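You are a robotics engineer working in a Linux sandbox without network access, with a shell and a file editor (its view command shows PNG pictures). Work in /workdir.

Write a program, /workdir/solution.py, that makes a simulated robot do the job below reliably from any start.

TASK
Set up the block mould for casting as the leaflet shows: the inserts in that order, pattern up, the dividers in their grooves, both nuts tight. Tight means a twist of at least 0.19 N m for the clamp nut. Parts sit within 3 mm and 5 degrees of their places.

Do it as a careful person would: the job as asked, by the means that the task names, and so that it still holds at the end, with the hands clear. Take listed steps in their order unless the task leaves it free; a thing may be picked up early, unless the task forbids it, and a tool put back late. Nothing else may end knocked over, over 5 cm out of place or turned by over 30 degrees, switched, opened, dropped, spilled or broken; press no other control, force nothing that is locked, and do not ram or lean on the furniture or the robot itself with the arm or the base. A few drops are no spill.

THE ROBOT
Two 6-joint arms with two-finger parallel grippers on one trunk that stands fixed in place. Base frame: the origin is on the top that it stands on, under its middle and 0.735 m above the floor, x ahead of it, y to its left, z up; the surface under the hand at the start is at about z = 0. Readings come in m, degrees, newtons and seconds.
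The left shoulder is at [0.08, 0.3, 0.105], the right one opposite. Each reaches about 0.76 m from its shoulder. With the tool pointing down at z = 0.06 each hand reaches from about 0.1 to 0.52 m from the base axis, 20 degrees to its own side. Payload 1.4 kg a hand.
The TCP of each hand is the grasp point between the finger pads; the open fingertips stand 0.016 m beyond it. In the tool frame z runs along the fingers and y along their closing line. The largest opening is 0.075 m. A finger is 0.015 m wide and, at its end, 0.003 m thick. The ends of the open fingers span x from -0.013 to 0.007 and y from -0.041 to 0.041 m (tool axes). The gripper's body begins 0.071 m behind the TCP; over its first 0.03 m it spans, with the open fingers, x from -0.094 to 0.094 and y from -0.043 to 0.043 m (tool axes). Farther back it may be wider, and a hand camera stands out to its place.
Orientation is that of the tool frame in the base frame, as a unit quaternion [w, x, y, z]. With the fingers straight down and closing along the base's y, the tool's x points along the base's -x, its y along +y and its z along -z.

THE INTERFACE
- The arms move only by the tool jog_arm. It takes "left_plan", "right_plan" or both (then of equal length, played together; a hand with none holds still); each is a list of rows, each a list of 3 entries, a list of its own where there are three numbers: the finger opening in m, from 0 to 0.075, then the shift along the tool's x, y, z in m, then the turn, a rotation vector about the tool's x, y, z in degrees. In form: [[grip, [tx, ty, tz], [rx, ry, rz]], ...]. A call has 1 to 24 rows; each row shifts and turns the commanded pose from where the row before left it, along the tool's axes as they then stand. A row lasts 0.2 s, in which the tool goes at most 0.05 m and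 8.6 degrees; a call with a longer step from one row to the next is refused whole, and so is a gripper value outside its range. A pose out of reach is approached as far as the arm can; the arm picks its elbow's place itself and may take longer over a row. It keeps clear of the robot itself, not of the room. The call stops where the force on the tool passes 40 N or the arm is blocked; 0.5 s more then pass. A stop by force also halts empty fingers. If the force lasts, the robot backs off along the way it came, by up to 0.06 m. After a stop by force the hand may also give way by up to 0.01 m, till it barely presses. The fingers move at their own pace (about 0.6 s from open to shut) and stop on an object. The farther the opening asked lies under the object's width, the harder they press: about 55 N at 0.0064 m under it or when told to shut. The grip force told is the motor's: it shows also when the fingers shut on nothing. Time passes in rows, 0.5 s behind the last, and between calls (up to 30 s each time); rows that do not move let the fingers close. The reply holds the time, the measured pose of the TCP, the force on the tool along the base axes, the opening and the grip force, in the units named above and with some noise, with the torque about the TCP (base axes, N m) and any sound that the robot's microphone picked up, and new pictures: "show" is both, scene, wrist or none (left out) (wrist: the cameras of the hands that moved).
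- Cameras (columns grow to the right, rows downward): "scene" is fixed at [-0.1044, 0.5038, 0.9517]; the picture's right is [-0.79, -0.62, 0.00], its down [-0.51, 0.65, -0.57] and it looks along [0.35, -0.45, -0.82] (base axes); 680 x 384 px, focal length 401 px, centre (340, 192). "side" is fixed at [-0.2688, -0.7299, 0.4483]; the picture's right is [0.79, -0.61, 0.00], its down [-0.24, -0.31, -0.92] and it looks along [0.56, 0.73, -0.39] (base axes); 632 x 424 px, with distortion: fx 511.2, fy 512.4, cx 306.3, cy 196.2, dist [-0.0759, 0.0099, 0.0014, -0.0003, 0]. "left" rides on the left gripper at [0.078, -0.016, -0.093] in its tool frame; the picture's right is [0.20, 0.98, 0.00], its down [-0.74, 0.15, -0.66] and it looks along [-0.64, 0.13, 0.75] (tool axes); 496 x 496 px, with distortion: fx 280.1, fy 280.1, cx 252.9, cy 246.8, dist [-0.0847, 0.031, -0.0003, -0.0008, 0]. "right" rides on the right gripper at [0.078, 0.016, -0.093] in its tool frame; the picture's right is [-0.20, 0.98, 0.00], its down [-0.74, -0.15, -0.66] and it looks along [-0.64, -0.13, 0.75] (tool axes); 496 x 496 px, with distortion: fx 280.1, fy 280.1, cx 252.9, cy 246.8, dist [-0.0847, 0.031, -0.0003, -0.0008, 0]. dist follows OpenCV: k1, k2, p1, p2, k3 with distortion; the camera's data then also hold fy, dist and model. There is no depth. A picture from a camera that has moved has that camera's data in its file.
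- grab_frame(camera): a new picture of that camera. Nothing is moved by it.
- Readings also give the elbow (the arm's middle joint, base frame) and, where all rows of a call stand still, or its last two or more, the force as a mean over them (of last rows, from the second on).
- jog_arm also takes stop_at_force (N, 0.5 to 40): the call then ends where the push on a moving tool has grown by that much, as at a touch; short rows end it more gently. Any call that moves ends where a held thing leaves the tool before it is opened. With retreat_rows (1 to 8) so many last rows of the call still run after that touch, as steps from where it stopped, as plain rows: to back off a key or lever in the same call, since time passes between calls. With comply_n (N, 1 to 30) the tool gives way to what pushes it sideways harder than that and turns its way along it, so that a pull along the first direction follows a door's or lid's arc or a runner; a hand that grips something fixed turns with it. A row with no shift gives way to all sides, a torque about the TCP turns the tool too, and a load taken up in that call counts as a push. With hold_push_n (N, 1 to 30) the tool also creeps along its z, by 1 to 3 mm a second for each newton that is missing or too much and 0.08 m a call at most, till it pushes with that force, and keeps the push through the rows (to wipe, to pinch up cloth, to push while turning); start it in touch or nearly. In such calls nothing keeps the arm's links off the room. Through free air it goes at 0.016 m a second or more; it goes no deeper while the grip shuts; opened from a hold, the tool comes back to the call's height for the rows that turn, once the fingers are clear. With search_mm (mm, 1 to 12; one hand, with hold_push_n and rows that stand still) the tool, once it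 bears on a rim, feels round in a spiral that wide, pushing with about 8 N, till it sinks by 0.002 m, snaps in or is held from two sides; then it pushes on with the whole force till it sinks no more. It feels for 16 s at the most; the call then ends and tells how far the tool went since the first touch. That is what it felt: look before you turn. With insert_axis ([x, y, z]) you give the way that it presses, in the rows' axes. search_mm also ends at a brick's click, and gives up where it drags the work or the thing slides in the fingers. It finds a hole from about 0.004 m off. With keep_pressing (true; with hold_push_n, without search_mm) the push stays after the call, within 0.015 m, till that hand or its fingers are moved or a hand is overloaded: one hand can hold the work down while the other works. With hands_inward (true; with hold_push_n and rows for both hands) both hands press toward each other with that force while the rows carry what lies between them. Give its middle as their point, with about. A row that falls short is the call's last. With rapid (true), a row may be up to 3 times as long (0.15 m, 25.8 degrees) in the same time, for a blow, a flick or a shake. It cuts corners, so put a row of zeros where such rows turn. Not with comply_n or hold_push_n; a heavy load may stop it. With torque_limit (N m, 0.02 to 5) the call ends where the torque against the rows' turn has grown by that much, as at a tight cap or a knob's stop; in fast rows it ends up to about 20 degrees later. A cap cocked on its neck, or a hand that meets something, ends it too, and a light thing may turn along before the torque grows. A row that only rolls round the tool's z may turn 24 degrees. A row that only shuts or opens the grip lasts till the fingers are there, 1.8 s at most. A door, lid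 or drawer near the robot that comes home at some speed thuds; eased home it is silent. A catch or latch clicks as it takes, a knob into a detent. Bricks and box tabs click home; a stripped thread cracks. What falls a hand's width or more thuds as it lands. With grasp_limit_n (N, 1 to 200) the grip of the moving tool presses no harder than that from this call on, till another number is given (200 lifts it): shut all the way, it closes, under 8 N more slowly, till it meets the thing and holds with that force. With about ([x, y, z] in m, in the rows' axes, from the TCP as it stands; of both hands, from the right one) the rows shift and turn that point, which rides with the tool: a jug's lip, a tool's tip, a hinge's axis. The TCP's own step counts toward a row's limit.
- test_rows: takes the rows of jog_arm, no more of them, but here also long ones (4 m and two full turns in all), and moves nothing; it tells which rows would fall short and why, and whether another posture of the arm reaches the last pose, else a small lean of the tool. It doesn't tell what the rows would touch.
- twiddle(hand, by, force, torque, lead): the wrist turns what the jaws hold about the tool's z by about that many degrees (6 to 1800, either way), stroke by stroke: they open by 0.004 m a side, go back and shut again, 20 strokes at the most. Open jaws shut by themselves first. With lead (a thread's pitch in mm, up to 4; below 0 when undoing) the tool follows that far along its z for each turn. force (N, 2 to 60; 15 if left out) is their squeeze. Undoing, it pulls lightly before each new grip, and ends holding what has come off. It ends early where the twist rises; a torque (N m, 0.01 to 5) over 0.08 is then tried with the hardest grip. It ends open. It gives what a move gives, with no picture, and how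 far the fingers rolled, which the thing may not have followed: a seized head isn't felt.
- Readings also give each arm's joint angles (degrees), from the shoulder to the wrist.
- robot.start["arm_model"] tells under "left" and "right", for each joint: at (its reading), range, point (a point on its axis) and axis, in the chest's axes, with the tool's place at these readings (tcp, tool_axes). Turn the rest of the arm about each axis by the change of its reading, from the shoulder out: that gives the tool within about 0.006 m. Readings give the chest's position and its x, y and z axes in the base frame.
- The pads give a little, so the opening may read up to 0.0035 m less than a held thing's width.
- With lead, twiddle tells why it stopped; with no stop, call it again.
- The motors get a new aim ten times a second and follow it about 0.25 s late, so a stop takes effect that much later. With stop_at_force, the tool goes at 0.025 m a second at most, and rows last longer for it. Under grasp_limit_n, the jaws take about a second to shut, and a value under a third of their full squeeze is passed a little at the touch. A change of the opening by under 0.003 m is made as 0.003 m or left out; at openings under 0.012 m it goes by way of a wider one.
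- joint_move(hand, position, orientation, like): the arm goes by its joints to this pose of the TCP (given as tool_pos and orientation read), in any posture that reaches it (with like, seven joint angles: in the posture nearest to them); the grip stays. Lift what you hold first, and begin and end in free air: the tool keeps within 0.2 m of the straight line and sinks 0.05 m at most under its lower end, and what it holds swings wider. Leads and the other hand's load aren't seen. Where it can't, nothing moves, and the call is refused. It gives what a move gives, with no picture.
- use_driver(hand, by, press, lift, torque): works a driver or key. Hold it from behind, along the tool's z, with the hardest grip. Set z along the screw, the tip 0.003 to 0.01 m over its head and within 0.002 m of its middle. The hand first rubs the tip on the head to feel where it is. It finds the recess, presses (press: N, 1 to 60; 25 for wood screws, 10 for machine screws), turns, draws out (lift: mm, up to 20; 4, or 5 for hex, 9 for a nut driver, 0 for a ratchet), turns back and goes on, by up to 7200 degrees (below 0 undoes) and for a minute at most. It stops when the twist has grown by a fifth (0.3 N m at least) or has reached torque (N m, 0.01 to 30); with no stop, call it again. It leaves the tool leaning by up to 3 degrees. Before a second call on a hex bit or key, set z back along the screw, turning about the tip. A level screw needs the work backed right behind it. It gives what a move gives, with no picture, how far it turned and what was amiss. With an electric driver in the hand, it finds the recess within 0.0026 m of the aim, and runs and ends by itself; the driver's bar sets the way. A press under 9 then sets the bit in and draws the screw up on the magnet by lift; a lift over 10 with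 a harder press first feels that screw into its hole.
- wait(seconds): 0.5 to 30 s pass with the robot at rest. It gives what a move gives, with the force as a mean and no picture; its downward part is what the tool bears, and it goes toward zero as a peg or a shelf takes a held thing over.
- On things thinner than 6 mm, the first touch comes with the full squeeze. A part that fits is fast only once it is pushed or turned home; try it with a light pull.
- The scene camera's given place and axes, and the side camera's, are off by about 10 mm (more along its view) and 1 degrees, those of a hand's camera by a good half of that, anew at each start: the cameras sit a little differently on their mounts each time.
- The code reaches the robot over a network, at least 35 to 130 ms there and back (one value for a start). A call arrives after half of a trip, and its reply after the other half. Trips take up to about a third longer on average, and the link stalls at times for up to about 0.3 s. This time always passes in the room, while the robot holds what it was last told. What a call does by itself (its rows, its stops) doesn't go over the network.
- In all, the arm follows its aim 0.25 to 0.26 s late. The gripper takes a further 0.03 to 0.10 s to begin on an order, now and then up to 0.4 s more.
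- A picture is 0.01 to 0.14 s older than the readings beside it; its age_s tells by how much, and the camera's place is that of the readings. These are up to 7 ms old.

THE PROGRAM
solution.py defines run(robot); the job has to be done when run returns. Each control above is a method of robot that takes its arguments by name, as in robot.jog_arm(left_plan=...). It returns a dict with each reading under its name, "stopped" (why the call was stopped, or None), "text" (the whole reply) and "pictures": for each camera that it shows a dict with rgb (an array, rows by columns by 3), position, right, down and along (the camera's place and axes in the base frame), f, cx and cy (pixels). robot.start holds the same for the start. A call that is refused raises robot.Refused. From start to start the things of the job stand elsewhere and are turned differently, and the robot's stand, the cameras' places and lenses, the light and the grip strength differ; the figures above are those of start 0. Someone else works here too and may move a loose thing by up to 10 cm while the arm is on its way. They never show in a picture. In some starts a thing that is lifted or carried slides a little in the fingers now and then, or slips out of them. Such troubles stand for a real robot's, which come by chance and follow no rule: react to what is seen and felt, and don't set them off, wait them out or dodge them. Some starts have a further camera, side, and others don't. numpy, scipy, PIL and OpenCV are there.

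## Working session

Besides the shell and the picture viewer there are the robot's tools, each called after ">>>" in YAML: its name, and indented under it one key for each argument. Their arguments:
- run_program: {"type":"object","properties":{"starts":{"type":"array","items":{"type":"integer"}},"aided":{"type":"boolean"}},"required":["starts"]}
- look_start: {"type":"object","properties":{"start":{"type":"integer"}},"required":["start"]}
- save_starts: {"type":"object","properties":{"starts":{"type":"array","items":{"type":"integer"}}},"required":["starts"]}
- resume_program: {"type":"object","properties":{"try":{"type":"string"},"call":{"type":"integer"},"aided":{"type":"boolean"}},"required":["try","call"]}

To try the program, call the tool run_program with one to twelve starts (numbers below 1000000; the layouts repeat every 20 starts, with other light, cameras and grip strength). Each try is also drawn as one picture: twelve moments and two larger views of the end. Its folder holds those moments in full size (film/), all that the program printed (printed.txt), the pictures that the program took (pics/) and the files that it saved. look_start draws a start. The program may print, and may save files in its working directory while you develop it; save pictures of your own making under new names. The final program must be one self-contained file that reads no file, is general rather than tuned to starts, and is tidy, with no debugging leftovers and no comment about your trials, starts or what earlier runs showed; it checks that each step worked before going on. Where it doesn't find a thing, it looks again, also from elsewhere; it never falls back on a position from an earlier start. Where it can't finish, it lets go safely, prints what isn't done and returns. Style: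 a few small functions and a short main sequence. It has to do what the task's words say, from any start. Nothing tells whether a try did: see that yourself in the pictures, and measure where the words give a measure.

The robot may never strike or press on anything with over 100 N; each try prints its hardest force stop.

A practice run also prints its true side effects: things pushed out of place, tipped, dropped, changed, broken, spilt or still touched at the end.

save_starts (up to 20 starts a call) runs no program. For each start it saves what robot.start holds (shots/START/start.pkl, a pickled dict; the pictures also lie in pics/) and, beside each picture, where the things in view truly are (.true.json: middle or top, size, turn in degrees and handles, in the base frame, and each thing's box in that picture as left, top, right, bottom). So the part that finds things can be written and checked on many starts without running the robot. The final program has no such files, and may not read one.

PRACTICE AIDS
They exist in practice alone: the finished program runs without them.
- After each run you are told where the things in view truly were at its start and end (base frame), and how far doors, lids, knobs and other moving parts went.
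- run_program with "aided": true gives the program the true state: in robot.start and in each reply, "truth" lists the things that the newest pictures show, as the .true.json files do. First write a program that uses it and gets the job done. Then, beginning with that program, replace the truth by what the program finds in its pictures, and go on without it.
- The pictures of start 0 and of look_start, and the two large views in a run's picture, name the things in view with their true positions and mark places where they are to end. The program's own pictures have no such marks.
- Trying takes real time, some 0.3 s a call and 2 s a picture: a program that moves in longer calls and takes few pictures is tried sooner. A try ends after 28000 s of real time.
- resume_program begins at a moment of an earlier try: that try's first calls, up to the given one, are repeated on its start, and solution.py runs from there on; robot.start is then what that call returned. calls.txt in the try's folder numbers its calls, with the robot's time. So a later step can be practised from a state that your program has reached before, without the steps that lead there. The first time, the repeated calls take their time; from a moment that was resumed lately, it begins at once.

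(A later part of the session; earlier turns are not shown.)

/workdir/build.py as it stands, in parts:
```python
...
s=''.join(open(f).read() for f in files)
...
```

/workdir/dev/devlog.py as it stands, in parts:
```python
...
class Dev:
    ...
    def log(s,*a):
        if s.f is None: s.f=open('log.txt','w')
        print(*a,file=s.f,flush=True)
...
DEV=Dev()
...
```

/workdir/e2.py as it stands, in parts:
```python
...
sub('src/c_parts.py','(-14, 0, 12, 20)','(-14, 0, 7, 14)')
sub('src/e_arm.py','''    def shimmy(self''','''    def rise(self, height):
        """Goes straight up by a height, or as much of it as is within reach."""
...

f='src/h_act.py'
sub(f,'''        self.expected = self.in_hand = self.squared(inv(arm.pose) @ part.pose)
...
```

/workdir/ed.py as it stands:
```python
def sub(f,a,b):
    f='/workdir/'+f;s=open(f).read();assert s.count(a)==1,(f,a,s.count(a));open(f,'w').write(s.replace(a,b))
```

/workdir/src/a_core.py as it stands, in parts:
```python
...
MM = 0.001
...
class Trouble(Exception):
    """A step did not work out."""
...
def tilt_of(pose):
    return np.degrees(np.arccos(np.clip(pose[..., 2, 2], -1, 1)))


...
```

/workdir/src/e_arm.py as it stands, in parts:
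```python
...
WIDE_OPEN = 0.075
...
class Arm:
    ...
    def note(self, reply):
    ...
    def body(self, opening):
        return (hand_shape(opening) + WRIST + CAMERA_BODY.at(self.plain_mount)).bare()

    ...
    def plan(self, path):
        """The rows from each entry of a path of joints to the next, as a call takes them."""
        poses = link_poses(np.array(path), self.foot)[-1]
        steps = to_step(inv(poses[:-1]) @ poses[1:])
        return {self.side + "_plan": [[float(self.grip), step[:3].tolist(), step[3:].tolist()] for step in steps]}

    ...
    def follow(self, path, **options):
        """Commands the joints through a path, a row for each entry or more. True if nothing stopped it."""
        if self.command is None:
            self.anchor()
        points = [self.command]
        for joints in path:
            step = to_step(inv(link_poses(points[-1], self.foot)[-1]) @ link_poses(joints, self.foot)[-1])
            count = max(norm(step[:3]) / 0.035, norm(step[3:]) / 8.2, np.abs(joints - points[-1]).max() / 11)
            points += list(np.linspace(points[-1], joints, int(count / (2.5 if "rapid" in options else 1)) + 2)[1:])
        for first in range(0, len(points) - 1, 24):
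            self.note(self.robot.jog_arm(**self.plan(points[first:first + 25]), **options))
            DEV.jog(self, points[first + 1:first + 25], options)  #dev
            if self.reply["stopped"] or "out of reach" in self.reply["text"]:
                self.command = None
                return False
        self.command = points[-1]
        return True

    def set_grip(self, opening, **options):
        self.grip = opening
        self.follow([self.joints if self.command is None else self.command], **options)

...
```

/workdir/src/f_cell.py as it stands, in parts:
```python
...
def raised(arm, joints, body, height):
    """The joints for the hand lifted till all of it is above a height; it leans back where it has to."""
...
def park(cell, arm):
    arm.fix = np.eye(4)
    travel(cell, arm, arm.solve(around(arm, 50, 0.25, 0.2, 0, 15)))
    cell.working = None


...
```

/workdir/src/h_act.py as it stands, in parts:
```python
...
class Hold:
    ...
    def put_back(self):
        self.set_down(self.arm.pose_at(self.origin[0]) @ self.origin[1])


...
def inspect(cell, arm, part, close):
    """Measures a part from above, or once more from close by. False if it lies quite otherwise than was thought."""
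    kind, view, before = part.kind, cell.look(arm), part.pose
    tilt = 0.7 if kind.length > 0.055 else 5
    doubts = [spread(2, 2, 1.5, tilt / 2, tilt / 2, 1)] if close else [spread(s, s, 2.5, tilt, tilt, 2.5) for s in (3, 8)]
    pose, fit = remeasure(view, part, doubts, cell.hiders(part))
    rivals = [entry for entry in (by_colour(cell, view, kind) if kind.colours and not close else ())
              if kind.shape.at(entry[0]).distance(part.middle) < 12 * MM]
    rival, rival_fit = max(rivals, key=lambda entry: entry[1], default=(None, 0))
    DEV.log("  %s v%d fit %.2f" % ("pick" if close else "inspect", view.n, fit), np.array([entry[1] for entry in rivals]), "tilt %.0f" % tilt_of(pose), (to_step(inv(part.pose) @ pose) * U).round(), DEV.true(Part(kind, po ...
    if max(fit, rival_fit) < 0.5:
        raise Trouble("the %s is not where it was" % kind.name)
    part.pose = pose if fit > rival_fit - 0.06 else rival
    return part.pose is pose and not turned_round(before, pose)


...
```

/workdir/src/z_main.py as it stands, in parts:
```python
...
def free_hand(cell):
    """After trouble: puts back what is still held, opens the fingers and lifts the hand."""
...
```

```bash
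cd /workdir; cat src/i_nut.py src/z_main.py; cat build.py; cat dev/devlog.py; cat dev/r1.py; cat off.py; cat t10.py; cat t11.py
```

```text
# ---------------------------------------------------------------- tightening a nut

FIRM_TWIST, AMPLE_TWIST = 0.3, 0.48  # N m as read: the 0.19 that is asked for, the friction of the joints and a margin
NUT_OPENING = 38 * MM


def best_sweep(cell, nut, goal):
    """The arm and the longest row of hand poses, clockwise about the stud, that it reaches with room to spare."""
    sweeps, obstacles = [], cell.obstacles(nut)
    for arm, pitch in itertools.product(cell.arms, (0, 7, 14, 21, 28, 35)):
        yaws = yaw_of(goal[:2, 3] - arm.stand) + np.arange(88, -89, -8)
        hands = place_of(goal) @ grasps(yaws, [11.5], pitches=[pitch], point=PADS)[0]
        good = (strain(arm, hands, 25 * MM) < 1) & [gap(arm.body(NUT_OPENING), hand, obstacles) > MM for hand in hands]
        runs, count = ndimage.label(good)
        sweeps += [((runs == run).sum() - pitch / 5, arm, hands[runs == run]) for run in range(1, count + 1)]
    if not sweeps:
        raise Trouble("the nut is out of reach")
    return max(sweeps, key=lambda sweep: sweep[0])[1:]


def grip_nut(cell, arm, nut, goal, hand, squeeze):
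    """Shuts the fingers on a nut on its stud; returns how high the nut stands above its seat."""
    nut.pose, _ = measure(cell.look(arm), NUT, nut.pose, spread(0.3, 0.3, 0.5, 0.1, 0.1, 0.1), cell.hiders(nut))
    lift = shift(z=np.clip((inv(goal) @ nut.pose)[2, 3], 0, THREAD_BEGINS))
    nut.pose = lift @ goal
    if arm.miss(lift @ hand, TIPS) > 5 * MM:
        arm.glide(lift @ hand)
    arm.settle(lift @ hand, TIPS, 2.6 * MM, 2)
    arm.set_grip(0.0, grasp_limit_n=squeeze)
    if abs(arm.opening - NUT.width) > 4.5 * MM:
        raise Trouble("the nut is not in the fingers")
    return lift


def wrench(arm, goal, sweep):
    """Turns the gripped nut in small steps till the twist is ample. Returns the twist that it kept up."""
    start, twists = arm.pose, []
    for angle in range(2, min(41, 8 * len(sweep) - 7), 2):
        arm.follow([arm.reach(goal @ turn("z", -angle) @ inv(goal) @ start) + arm.lag] * 2)
        twists.append(arm.reply[arm.side + "_moment"][2])
        if twists[-1] > AMPLE_TWIST:
            break
    DEV.log("   wrench", np.array(twists))  #dev
    return min(sorted(twists)[-3:]) if twists[-1] <= AMPLE_TWIST else twists[-1]


def tighten(cell, nut, goal):
    """Runs a nut down its thread stroke by stroke, and pulls it tight. The fingers may slip before the twist is ample."""
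    arm, sweep = best_sweep(cell, nut, goal)
    DEV.log("SWEEP", arm.side, len(sweep), "pitch %.0f" % (180 - tilt_of(sweep[0])))  #dev
    arm.grip, snug, twists = NUT_OPENING, False, []
    travel(cell, arm, arm.reach(shift(z=25 * MM) @ sweep[0]))
    for _ in range(14 + 500 // len(sweep)):
        lift = grip_nut(cell, arm, nut, goal, sweep[0], 200 if snug else 25)
        hands = lift @ sweep
        if snug:
            twists.append(wrench(arm, goal, sweep))
            snug = twists[-1] > FIRM_TWIST / 2
        elif lift[2, 3] > 3 * MM:
            snug = not arm.glide(*hands[2::2], step=30 * MM, torque_limit=0.2, rapid=True)
        else:
            snug = not arm.glide(*hands[1:], step=20 * MM, torque_limit=0.2)
        DEV.log("  stroke h %.1f" % (lift[2, 3] * 1e3), snug, "%.1f" % (arm.opening * 1e3), arm.reply["time_s"], DEV.true(nut))  #dev
        arm.relax()
        arm.set_grip(NUT_OPENING)
        if twists and twists[-1] > AMPLE_TWIST or len(twists) > 2 and min(twists[-3:]) > FIRM_TWIST:
            arm.rise(30 * MM)
            if lift[2, 3] < 3.5 * MM:
                return
            raise Trouble("the nut jams above the bar")
        reached = norm(to_step(inv(arm.pose) @ hands)[:, 3:], axis=1).argmin()
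        arm.glide(*hands[:reached + 1:2][::-1], step=30 * MM, rapid=True)
    raise Trouble("the nut did not come tight")


# ---------------------------------------------------------------- the job

STEPS = ([(kind, shift(0, y * MM, -4 * MM)) for kind, y in zip(INSERTS, POCKETS_Y)]
         + [(RAIL, turn("z", side) @ shift(POST_X * MM)) for side in (0, 180)]
         + [(DIVIDER, shift(0, y * MM)) for y in GROOVES_Y]
         + [(kind, shift(x * MM, 0, z * MM)) for kind, z in ((BAR, 40), (NUT, 48)) for x in (POST_X, -POST_X)])


def get_ready(cell):
    for arm in cell.arms:
        park(cell, arm)
    for arm in cell.arms:
        take_bearings(cell, arm)
        survey(cell, arm, KINDS, [arm.solve(around(arm, *stop)) for stop in SURVEY])
    for kind in KINDS:
        search(cell, kind)


def free_hand(cell):
    """After trouble: puts back what is still held, opens the fingers and lifts the hand."""
    arm, hold, cell.hold = cell.working, cell.hold, None
    try:
        if hold and hold.firm:
            hold.put_back()
    except Trouble:
        DEV.log("TROUBLE in putting back")  #dev
        pass
    if arm:
        arm.command, arm.lag = None, np.zeros(6)
        arm.set_grip(min(arm.opening + 10 * MM, WIDE_OPEN))
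        arm.follow([raised(arm, arm.joints, arm.body(arm.grip), 0.11) + arm.lag])


def bring(cell, part, move, goal):
    """One attempt to seat a part or, where no grasp allows that, to move it to a better place."""
    DEV.log("PLAN", part.kind.name, move and (move.direct, move.arm.side, to_step(move.grasp) * U, to_step(move.target) * U))  #dev
    if move is None:
        raise Trouble("the %s cannot be reached" % part.kind.name)
    hold = pick(cell, move.arm, part, move.grasp)
    if hold and move.direct:
        seat(hold, goal, move.target)
        confirm(cell, move.arm, part, move.target)
    elif hold:
        hold.set_down(move.target)
        if part.kind is DIVIDER:
            cell.stands.append(part.pose)
        elif part.kind is NUT:
            find_again(cell, part)


def dropped_in(cell, part, goal):
    """Looks whether a part that was lost over its place has come to sit in it."""
    middle = (goal @ part.kind.middle)[:3, 3]
    if norm((part.middle - middle)[:2]) < 15 * MM:
        arm = nearest_arm(cell, middle)
        for joints in views_of(cell, arm, middle, [(0.18, (0, 30, -30))]):
            with contextlib.suppress(Trouble):
                go_and_look(cell, arm, joints) and confirm(cell, arm, part, goal, least=0.55)
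    return part.placed


def install(cell, kind, places):
    """Brings a part of a kind to the first of the places, and returns it."""
    for _ in range(15):
        if not cell.spare(kind):
            search(cell, kind)
        goals = cell.plate @ np.array(places)
        part, move = choose(cell, kind, goals)
        pose, middle = part.pose, part.middle
        try:
            bring(cell, part, move, goals[0])
        except Trouble as trouble:
            DEV.log("TROUBLE", trouble, DEV.true(part))  #dev
            cell.failures += [(move.arm.side, pose @ move.grasp)] if move else []
            cell.phantoms.append((part.kind.name, middle))
            free_hand(cell)
            find_mould_again(cell)
            if not (part.kind is kind and dropped_in(cell, part, goals[0])):
                find_again(cell, part)
        if part.placed:
            return part
    raise Trouble("the %s could not be placed" % kind.name)


def fasten(cell, nut, place):
    """Tightens a nut. False if it has come off its stud."""
    for _ in range(3):
        nut.placed = False
        try:
            tighten(cell, nut, cell.plate @ place)
            nut.placed = True
            return True
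        except Trouble as trouble:
            DEV.log("TROUBLE", trouble, DEV.true(nut))  #dev
            free_hand(cell)
        if measure(cell.look(cell.working), NUT, nut.pose, spread(1, 1, 3, 1, 1, 1), cell.hiders(nut))[1] < 0.3:
            find_again(cell, nut)
            return False
    raise Trouble("the nut could not be tightened")


def work(cell, steps):
    """Does the steps, and strikes each from the list when it is done."""
    for _ in range(len(steps) + 4):
        kind, place = steps[0]
        part = install(cell, kind, [place for other, place in steps if other is kind])
        if kind is not NUT or fasten(cell, part, place):
            steps.pop(0)
        DEV.save(cell, "%d %s" % (len(STEPS) - len(steps), kind.name))  #dev
        if not steps:
            return
    raise Trouble("the nut does not stay on its stud")


def run(robot):
    cell, steps = Cell(robot), list(STEPS)
    try:
        get_ready(cell)
        DEV.ready(cell)  #dev
        work(cell, steps)
        print("The mould is set up.")
    except (Trouble, robot.Refused) as trouble:
        print("Stopped: %s. Not done: %s." % (trouble, ", ".join(kind.name for kind, _ in steps)))
        free_hand(cell)
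    if cell.working:
        park(cell, cell.working)
"""build.py [dev main file | final]"""
import sys,glob,re
arg=sys.argv[1] if len(sys.argv)>1 else None
files=sorted(glob.glob('src/[a-y]_*.py'))
s=''.join(open(f).read() for f in files)
if arg=='final':
    s+=open('src/z_main.py').read()
    s=''.join(l for l in s.splitlines(True) if '#dev' not in l)
else:
    s+=open('src/z_main.py').read() if glob.glob('src/z_main.py') else ''
    s+='\n'+open('dev/devlog.py').read()
    if arg: s+='\n'+open(arg).read()
    s+='''
_run=run
def run(robot):
    robot=DEV.robot=Counter(robot)
    try: _run(robot)
    except Exception:
        import traceback;DEV.log(traceback.format_exc());print('EXC')
    finally: DEV.dump()
'''
open('solution.py','w').write(s)
compile(s,'solution.py','exec');print(len(s.splitlines()),'lines')
import pickle,time
class Dev:
    def __init__(s): s.views=[];s.f=None;s.robot=None;s.tag=''
    def log(s,*a):
        if s.f is None: s.f=open('log.txt','w')
        print(*a,file=s.f,flush=True)
    def view(s,arm,view,picture):
        p={k:v for k,v in picture.items() if k!='rgb'}
        view.n=len(s.views)
        cv2.imwrite('v%03d.png'%view.n,picture['rgb'][...,::-1])
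        s.views.append(dict(n=view.n,side=arm.side,picture=p,camera=view.camera.copy(),pose=arm.pose,joints=arm.joints,reading=arm.reading,opening=arm.opening,tag=s.tag,plate=s.cell and s.cell.plate,base=s.base,grey=arm.grey,parts=[(KINDS.index(p.kind),p.pose,p.placed) for p in (s.cell.parts if s.cell else [])],truth=s.truth,time=arm.reply['time_s'],errors=arm.errors.copy(),matches=[]))
        view.rec=s.views[-1]
    quiet=False;truth=None
    frame=np.eye(4);cell=None;base=None
    def true(s,part,ref=None):
        if not s.truth or s.cell is None or s.cell.plate is None: return ''
        ts=[t for t in s.truth if KN.get(t['name']) is part.kind]
        if not ts: return 'TRUE ?'
        F=s.cell.plate@inv(shift(*s.base['centre'][:2],PLATE_TOP)@turn('z',s.base['yaw']+90))
        cs=carry(F,np.array([t['centre'] for t in ts]));i=norm(cs-part.middle,axis=1).argmin();t=ts[i]
        ref=part.pose if ref is None else ref
        c=(ref@part.kind.middle)[:3,3]+[0,0,.0006*(part.kind in INSERTS)]
        yaw=yaw_of((inv(F)@ref)[:,0]);per={RAIL:360,BAR:180,DIVIDER:180}.get(part.kind,90)
        return 'TRUE %s tilt %s'%((s.cell.plate[:3,:3].T@(cs[i]-c)*1e3).round(1),t.get('tilt'))+('' if part.kind is NUT else ' dyaw %.1f'%((t['yaw']-90-yaw+per/2)%per-per/2))
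    def ready(s,cell):
        s.log('PLATE',cell.plate[:3,3],yaw_of(cell.plate[:,0]),s.base and s.base['centre'])
        keep,s.truth=s.truth,s.robot.start.get('truth')
        for p in sorted(cell.parts,key=lambda p:p.kind.name): s.log('KNOWN',p.kind.name,'%.2f tilt %.0f'%(p.fit,tilt_of(p.pose)),s.true(p))
        s.truth=keep;s.save(cell,'0 ready')
    def match(s,view,name,m,shape,hiders):
        if s.quiet or not hasattr(view,'rec') or 'run' in view.rec: return
        L=view.lines(shape,hiders)
        view.rec['matches'].append((name,view.pixels(L.mean(1)).astype(np.float32) if len(L) else np.zeros((0,2)),m.share))
        s.log('   v%d %s n%d %.2f'%(view.n,name,m.count,m.share),m.step*m.spread*U,'+-',m.doubt*U)
    def save(s,cell,name):
        st=dict(plate=cell.plate,parts=[(KINDS.index(p.kind),p.pose,p.fit,p.placed) for p in cell.parts],arms=[{k:v for k,v in vars(a).items() if k not in('robot',)} for a in cell.arms],extra={k:v for k,v in vars(cell).items() if k not in('plate','parts','arms','hold','working')},working=cell.working and cell.arms.index(cell.working))
        pickle.dump(st,open('ck%d.pkl'%s.robot.calls,'wb'));s.log('CHECKPOINT',name,'call',s.robot.calls,'t',max(a.reply['time_s'] for a in cell.arms))
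    def restore(s,robot,path):
        st=pickle.load(open(path,'rb'));c=Cell.__new__(Cell);c.plate=st['plate'];c.parts=[];c.arms=[];c.stands=[];vars(c).update(st['extra'])
        for k,pose,fit,placed in st['parts']:
            c.parts.append(Part(KINDS[k],pose,fit));c.parts[-1].placed=placed
        for d in st['arms']:
            a=Arm.__new__(Arm);vars(a).update(d);a.robot=robot;c.arms.append(a)
        c.hold=None;c.working=None if st['working'] is None else c.arms[st['working']];s.cell=c
        for a in c.arms: a.note(robot.start)
        return c
    def jog(s,arm,rows,options):
        r=arm.reply
        if r['stopped'] or set(options)-{'grasp_limit_n','torque_limit','rapid'}: s.log('  jog',arm.side,len(rows),options,'F',r[arm.side+'_contact_force'],'t',r['time_s'],'|',r['stopped'],' / '.join(l for l in r['text'].splitlines() if not l.startswith(('left_','right_','time_s','chest','truth')))[:500])
        if 'sound' in r['text'] or 'heard' in r['text']: s.log('  SOUND',[l for l in r['text'].splitlines() if 'sound' in l or 'heard' in l])
        if 'out of reach' in r['text']: s.log('  OUT OF REACH',arm.side,arm.joints,[l[55:170] for l in r['text'].splitlines() if 'out of reach' in l])
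    def take(s,truth):
        s.truth=truth;s.base=next((t for t in truth if t['name']=='mould base'),s.base)
    def dump(s): pickle.dump(s.views,open('views.pkl','wb'))
DEV=Dev()
np.set_printoptions(precision=2,suppress=True,linewidth=170)
U=np.array([1e3,1e3,1e3,1,1,1])
class Counter:
    def __init__(s,robot): s._r=robot;s.calls=0;s.start=robot.start;s.Refused=robot.Refused;robot.start.get('truth') and (DEV.take(robot.start['truth']),pickle.dump(robot.start['truth'],open('truth.pkl','wb')))
    def __getattr__(s,n):
        f=getattr(s._r,n)
        def g(**k):
            s.calls+=1;r=f(**k)
            if r.get('truth'): DEV.take(r['truth'])
            return r
        return g
KN={'flower insert':INSERTS[0],'pyramid insert':INSERTS[1],'ring insert':INSERTS[2],'grooved rail':RAIL,'clamp bar':BAR,'clamp nut':NUT,'divider':DIVIDER}
def run(robot):
    import glob
    t=robot.start['time_s'];best=None
    for f in glob.glob('/workdir/runs/025_start*/log.txt'):
        for l in open(f):
            if l.startswith('CHECKPOINT') and abs(float(l.split()[-1])-t)<.35:
                ck=f[:-7]+'ck%s.pkl'%l.split()[-3];st=pickle.load(open(ck,'rb'))
                d=sum(norm(np.subtract(a['reply'][a['side']+'_tool_pos'],robot.start[a['side']+'_tool_pos'])) for a in st['arms'])
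                if best is None or d<best[0]: best=d,ck,int(l.split()[1])
    DEV.log('RESUME',best);c=DEV.restore(robot,best[1]);k=best[2]
    steps=list(STEPS)[k:(9 if k==5 else 12)]
    work(c,steps)
from lib import *
import re
DEV.quiet=True
out=[]
DEV.log=lambda *a:out.append(' '.join(str(x) for x in a))
def setup(r,keep=True):
    c=Cell.__new__(Cell);c.plate=c.board=r['plate'];c.parts=[];c.phantoms=[];c.stands=[];DEV.cell=c;DEV.truth=r['truth'];DEV.base=r['base']
    for k,p,pl in r['parts'] if keep else (): c.parts.append(Part(KINDS[k],p));c.parts[-1].placed=pl
    return c
def located(c,r):
    v=mkview(r)
    if look_up(v.inside, v.pixels(carry(c.plate, PLATE.dots))).mean() > 0.3:
        m=Match(v,c.fixture(),r['pose'],spread(3,3,3,1,1,1),c.loose())
        if m.share>.5 and m.count>80 and m.doubt[:3].max()<1.5*MM: v.move(inv(m.motion))
    return v
from off import *
for run,n,kind in (('028_start24',123,NUT),('028_start25',77,RAIL),('028_start37',44,INSERTS[2]),('028_start39',90,INSERTS[2]),('028_start24',159,NUT),('028_start24',162,NUT)):
    r=load(run)[n];c=setup(r);v=located(c,r);c.look=lambda arm:v
    part=min(c.spare(kind),key=lambda p:norm(p.middle-r['pose'][:3,3]));t=time.time();out.clear()
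    try: s=inspect(c,None,part,False)
    except Trouble as e: s=e
    print(run,s,'%.1fs'%(time.time()-t),out[-1][:120],'->','tilt %.0f'%tilt_of(part.pose),DEV.true(part))
from off import *
for run in sys.argv[1:]:
    R=load(run);L=open('runs/%s/log.txt'%run).read();L=L[:L.index('CHECKPOINT')]
    ns=sorted({int(x) for x in re.findall(r'seen v(\d+)',L)});c=setup(R[ns[0]],False);t=time.time()
    for n in ns:
        v=located(c,R[n])
        for k in KINDS: take_in(c,v,k)
    DEV.truth=pickle.load(open('runs/%s/truth.pkl'%run,'rb'))
    bad=[]
    for p in c.parts:
        s=DEV.true(p)
        if '[' not in s: bad.append(p.kind.name+' ?');continue
        e=np.array([float(x) for x in s[6:s.index(']')].split()]);dy=float(s.split()[-1]) if 'dyaw' in s else 0
        if norm(e)>22 or abs(dy)>6 or abs(tilt_of(p.pose)-int(s.split('tilt ')[1].split()[0]))>8: bad.append('%s %.2f t%.0f %s'%(p.kind.name,p.fit,tilt_of(p.pose),s))
    print(run,len(c.parts),'%.0fs'%(time.time()-t),bad)
```

```bash
cd /workdir; ls runs | tr '\n' ' '; cat > e3.py <<'EOF'
from ed import sub
sub('src/h_act.py','''    part.pose = pose if fit > rival_fit - 0.06 else rival
''','''    flatter = rivals and tilt_of(rival) < tilt_of(pose) - 8
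    part.pose = pose if fit > rival_fit - (0 if flatter else 0.06) else rival
''')
sub('src/e_arm.py','''        for first in range(0, len(points) - 1, 24):
            self.note(self.robot.jog_arm(**self.plan(points[first:first + 25]), **options))
''','''        for first in range(0, len(points) - 1, 24):
            try:
                self.note(self.robot.jog_arm(**self.plan(points[first:first + 25]), **options))
            except self.robot.Refused as refusal:
                self.command = None
                raise Trouble("a move was refused") from refusal
''')
sub('src/z_main.py','''    try:
        if hold and hold.firm:
            hold.put_back()
    except Trouble:
        DEV.log("TROUBLE in putting back")  #dev
        pass
    if arm:
        arm.command, arm.lag = None, np.zeros(6)
        arm.set_grip(min(arm.opening + 10 * MM, WIDE_OPEN))
        arm.follow([raised(arm, arm.joints, arm.body(arm.grip), 0.11) + arm.lag])
''','''    with contextlib.suppress(Trouble):
        if hold and hold.firm:
            hold.put_back()
    with contextlib.suppress(Trouble):
        if arm:
            arm.command, arm.lag = None, np.zeros(6)
            arm.set_grip(min(arm.opening + 10 * MM, WIDE_OPEN))
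            arm.follow([raised(arm, arm.joints, arm.body(arm.grip), 0.11)])
''')
sub('src/z_main.py','''    except (Trouble, robot.Refused) as trouble:
        print("Stopped: %s. Not done: %s." % (trouble, ", ".join(kind.name for kind, _ in steps)))
        free_hand(cell)
    if cell.working:
        park(cell, cell.working)
''','''    except Exception as trouble:
        import traceback; DEV.log(traceback.format_exc())  #dev
        print("Stopped: %s. Not done: %s." % (trouble, ", ".join(kind.name for kind, _ in steps)))
        free_hand(cell)
    with contextlib.suppress(Trouble):
        if cell.working:
            park(cell, cell.working)
''')
EOF
python3 e3.py && python3 build.py && cat lib.py && python3 t10.py
```

```text
002_start3 003_start0 004_start0 005_start0 005_start21 006_start0 007_start0 008_start0 008_start1 008_start12 008_start15 008_start7 008_start8 009_start3 010_start10 010_start17 010_start18 010_start3 011_start0 011_start10 011_start17 011_start18 011_start3 012_start17 012_start18 012_start3 013_start0 013_start17 013_start18 013_start3 014_start18 015_start18 016_start18 017_start0 017_start17 017_start6 017_start7 017_start8 018_start7 019_start3 020_start0 020_start6 020_start7 020_start8 021_start14 022_start8 023_start8 024_start8 025_start1 025_start11 025_start12 025_start14 025_start15 025_start16 025_start2 025_start6 025_start7 025_start8 026_start14 027_start6 028_start16 028_start23 028_start24 028_start25 028_start29 028_start30 028_start33 028_start34 028_start37 028_start38 028_start39 028_start40 1774 lines
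import glob,pickle,time,sys,os
for _f in sorted(glob.glob('/workdir/src/[a-y]_*.py')): exec(compile(open(_f).read(),_f,'exec'))
from mont import mont
np.set_printoptions(precision=2,suppress=True,linewidth=150)
def cam_of(p):
    T=shift(*p['position']);T[:3,:3]=Rotation.from_matrix(np.array([p['right'],p['down'],p['along']]).T).as_matrix();return T
def tool_of(r,s):
    T=shift(*r[s+'_tool_pos']);T[:3,:3]=Rotation.from_quat(np.roll(r[s+'_orientation'],-1)).as_matrix();return T
def oldviews(path):
    log=pickle.load(open(path,'rb'));out=[];last=None
    for s,r in log:
        if 'left_tool_pos' in r: last=r
        if 'taken' in r:
            p=r['pictures'][s];T=tool_of(last,s)
            v=View(p,cam_of(p),hand_shape(last[s+'_width']).at(T));v.tool=T;v.side=s;v.w=last[s+'_width'];v.truth=r.get('truth');v.reading=last
            out.append(v)
    return out
def draw(v,shapes,hiders=Shape(),z=2,gamma=.7,crop=None):
    im=(255*(v.rgb[...,::-1].clip(0,255)/255)**gamma).astype(np.uint8)
    im=cv2.resize(im,None,fx=z,fy=z,interpolation=cv2.INTER_CUBIC)
    allp=[]
    for k,s in enumerate(shapes):
        L=v.lines(s,hiders)
        if len(L)==0: continue
        P=(v.pixels(L.mean(1))+.5)*z-.5;allp.append(P)
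        for p in P: cv2.circle(im,tuple(int(x) for x in np.rint(p*8)),6,[(0,255,0),(255,255,0),(0,255,255),(255,0,255)][k%4],-1,cv2.LINE_AA,3)
    if crop and allp:
        c=(allp[0].min(0)+allp[0].max(0))/2;h=crop*z//2
        x,y=np.clip(c-h,0,SIZE*z-2*h).astype(int);im=im[y:y+2*h,x:x+2*h]
    return im
exec(open('/workdir/dev/devlog.py').read())
def load(run):
    R=pickle.load(open(f'runs/{run}/views.pkl','rb'))
    for r in R: r['run']=run
    return R
def mkview(r,camera=None):
    p=dict(r['picture']);p['rgb']=cv2.imread('runs/%s/v%03d.png'%(r['run'],r['n']))[...,::-1].copy()
    cam=r['camera'] if camera is None else camera
    pose=cam@inv(r['camera'])@r['pose']
    v=View(p,cam,hand_shape(r['opening']).at(pose),r.get('grey',0.));v.pose=pose;v.rec=r;v.n=r['n']
    return v
028_start24 True 2.6s   inspect v123 fit 0.70 [0.65] tilt 3 [-5.  5.  2.  2. -0.  0.] TRUE [-8.9  3.5  4.4] tilt 0 -> tilt 3 TRUE [-8.9  3.5  4.4] tilt 0
028_start25 False 2.4s   inspect v77 fit 0.73 [0.73] tilt 2 [ -3.   7.  -4.   4.   0. 180.] TRUE [ 2.9 -8.2  2.5] tilt 0 dyaw -0.4 -> tilt 2 TRUE [ 2.9 -8.2  2.5] tilt 0 dyaw -0.4
028_start37 False 1.2s   inspect v44 fit 0.81 [0.86] tilt 19 [-0. -1. -6. -0. -2. -2.] TRUE [ 7.5 -8.9 -3.1] tilt 0 dyaw 0.0 -> tilt 1 TRUE [  7.1 -11.5   7.2] tilt 0 dyaw 0.0
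028_start39 False 1.0s   inspect v90 fit 0.72 [0.93] tilt 15 [ 0. -0. -1. -0. -1. -1.] TRUE [-1.6 -0.7  0.9] tilt 0 dyaw -1.1 -> tilt 0 TRUE [-0.6 -0.4  0.9] tilt 0 dyaw 0.2
028_start24 the nut is not where it was 1.6s   inspect v159 fit 0.44 [] tilt 90 [-1.  1.  0.  2. -0.  0.] TRUE [ 0.  -0.1 -0.5] tilt 90 -> tilt 90 TRUE [-0.8 -0.5  0. ] tilt 90
028_start24 the nut is not where it was 1.4s   inspect v162 fit 0.41 [] tilt 96 [ 2.  0. -4. -1. -2.  0.] TRUE [-5.5  5.   2.3] tilt 90 -> tilt 98 TRUE [-2.3  2.3  1.2] tilt 90
```

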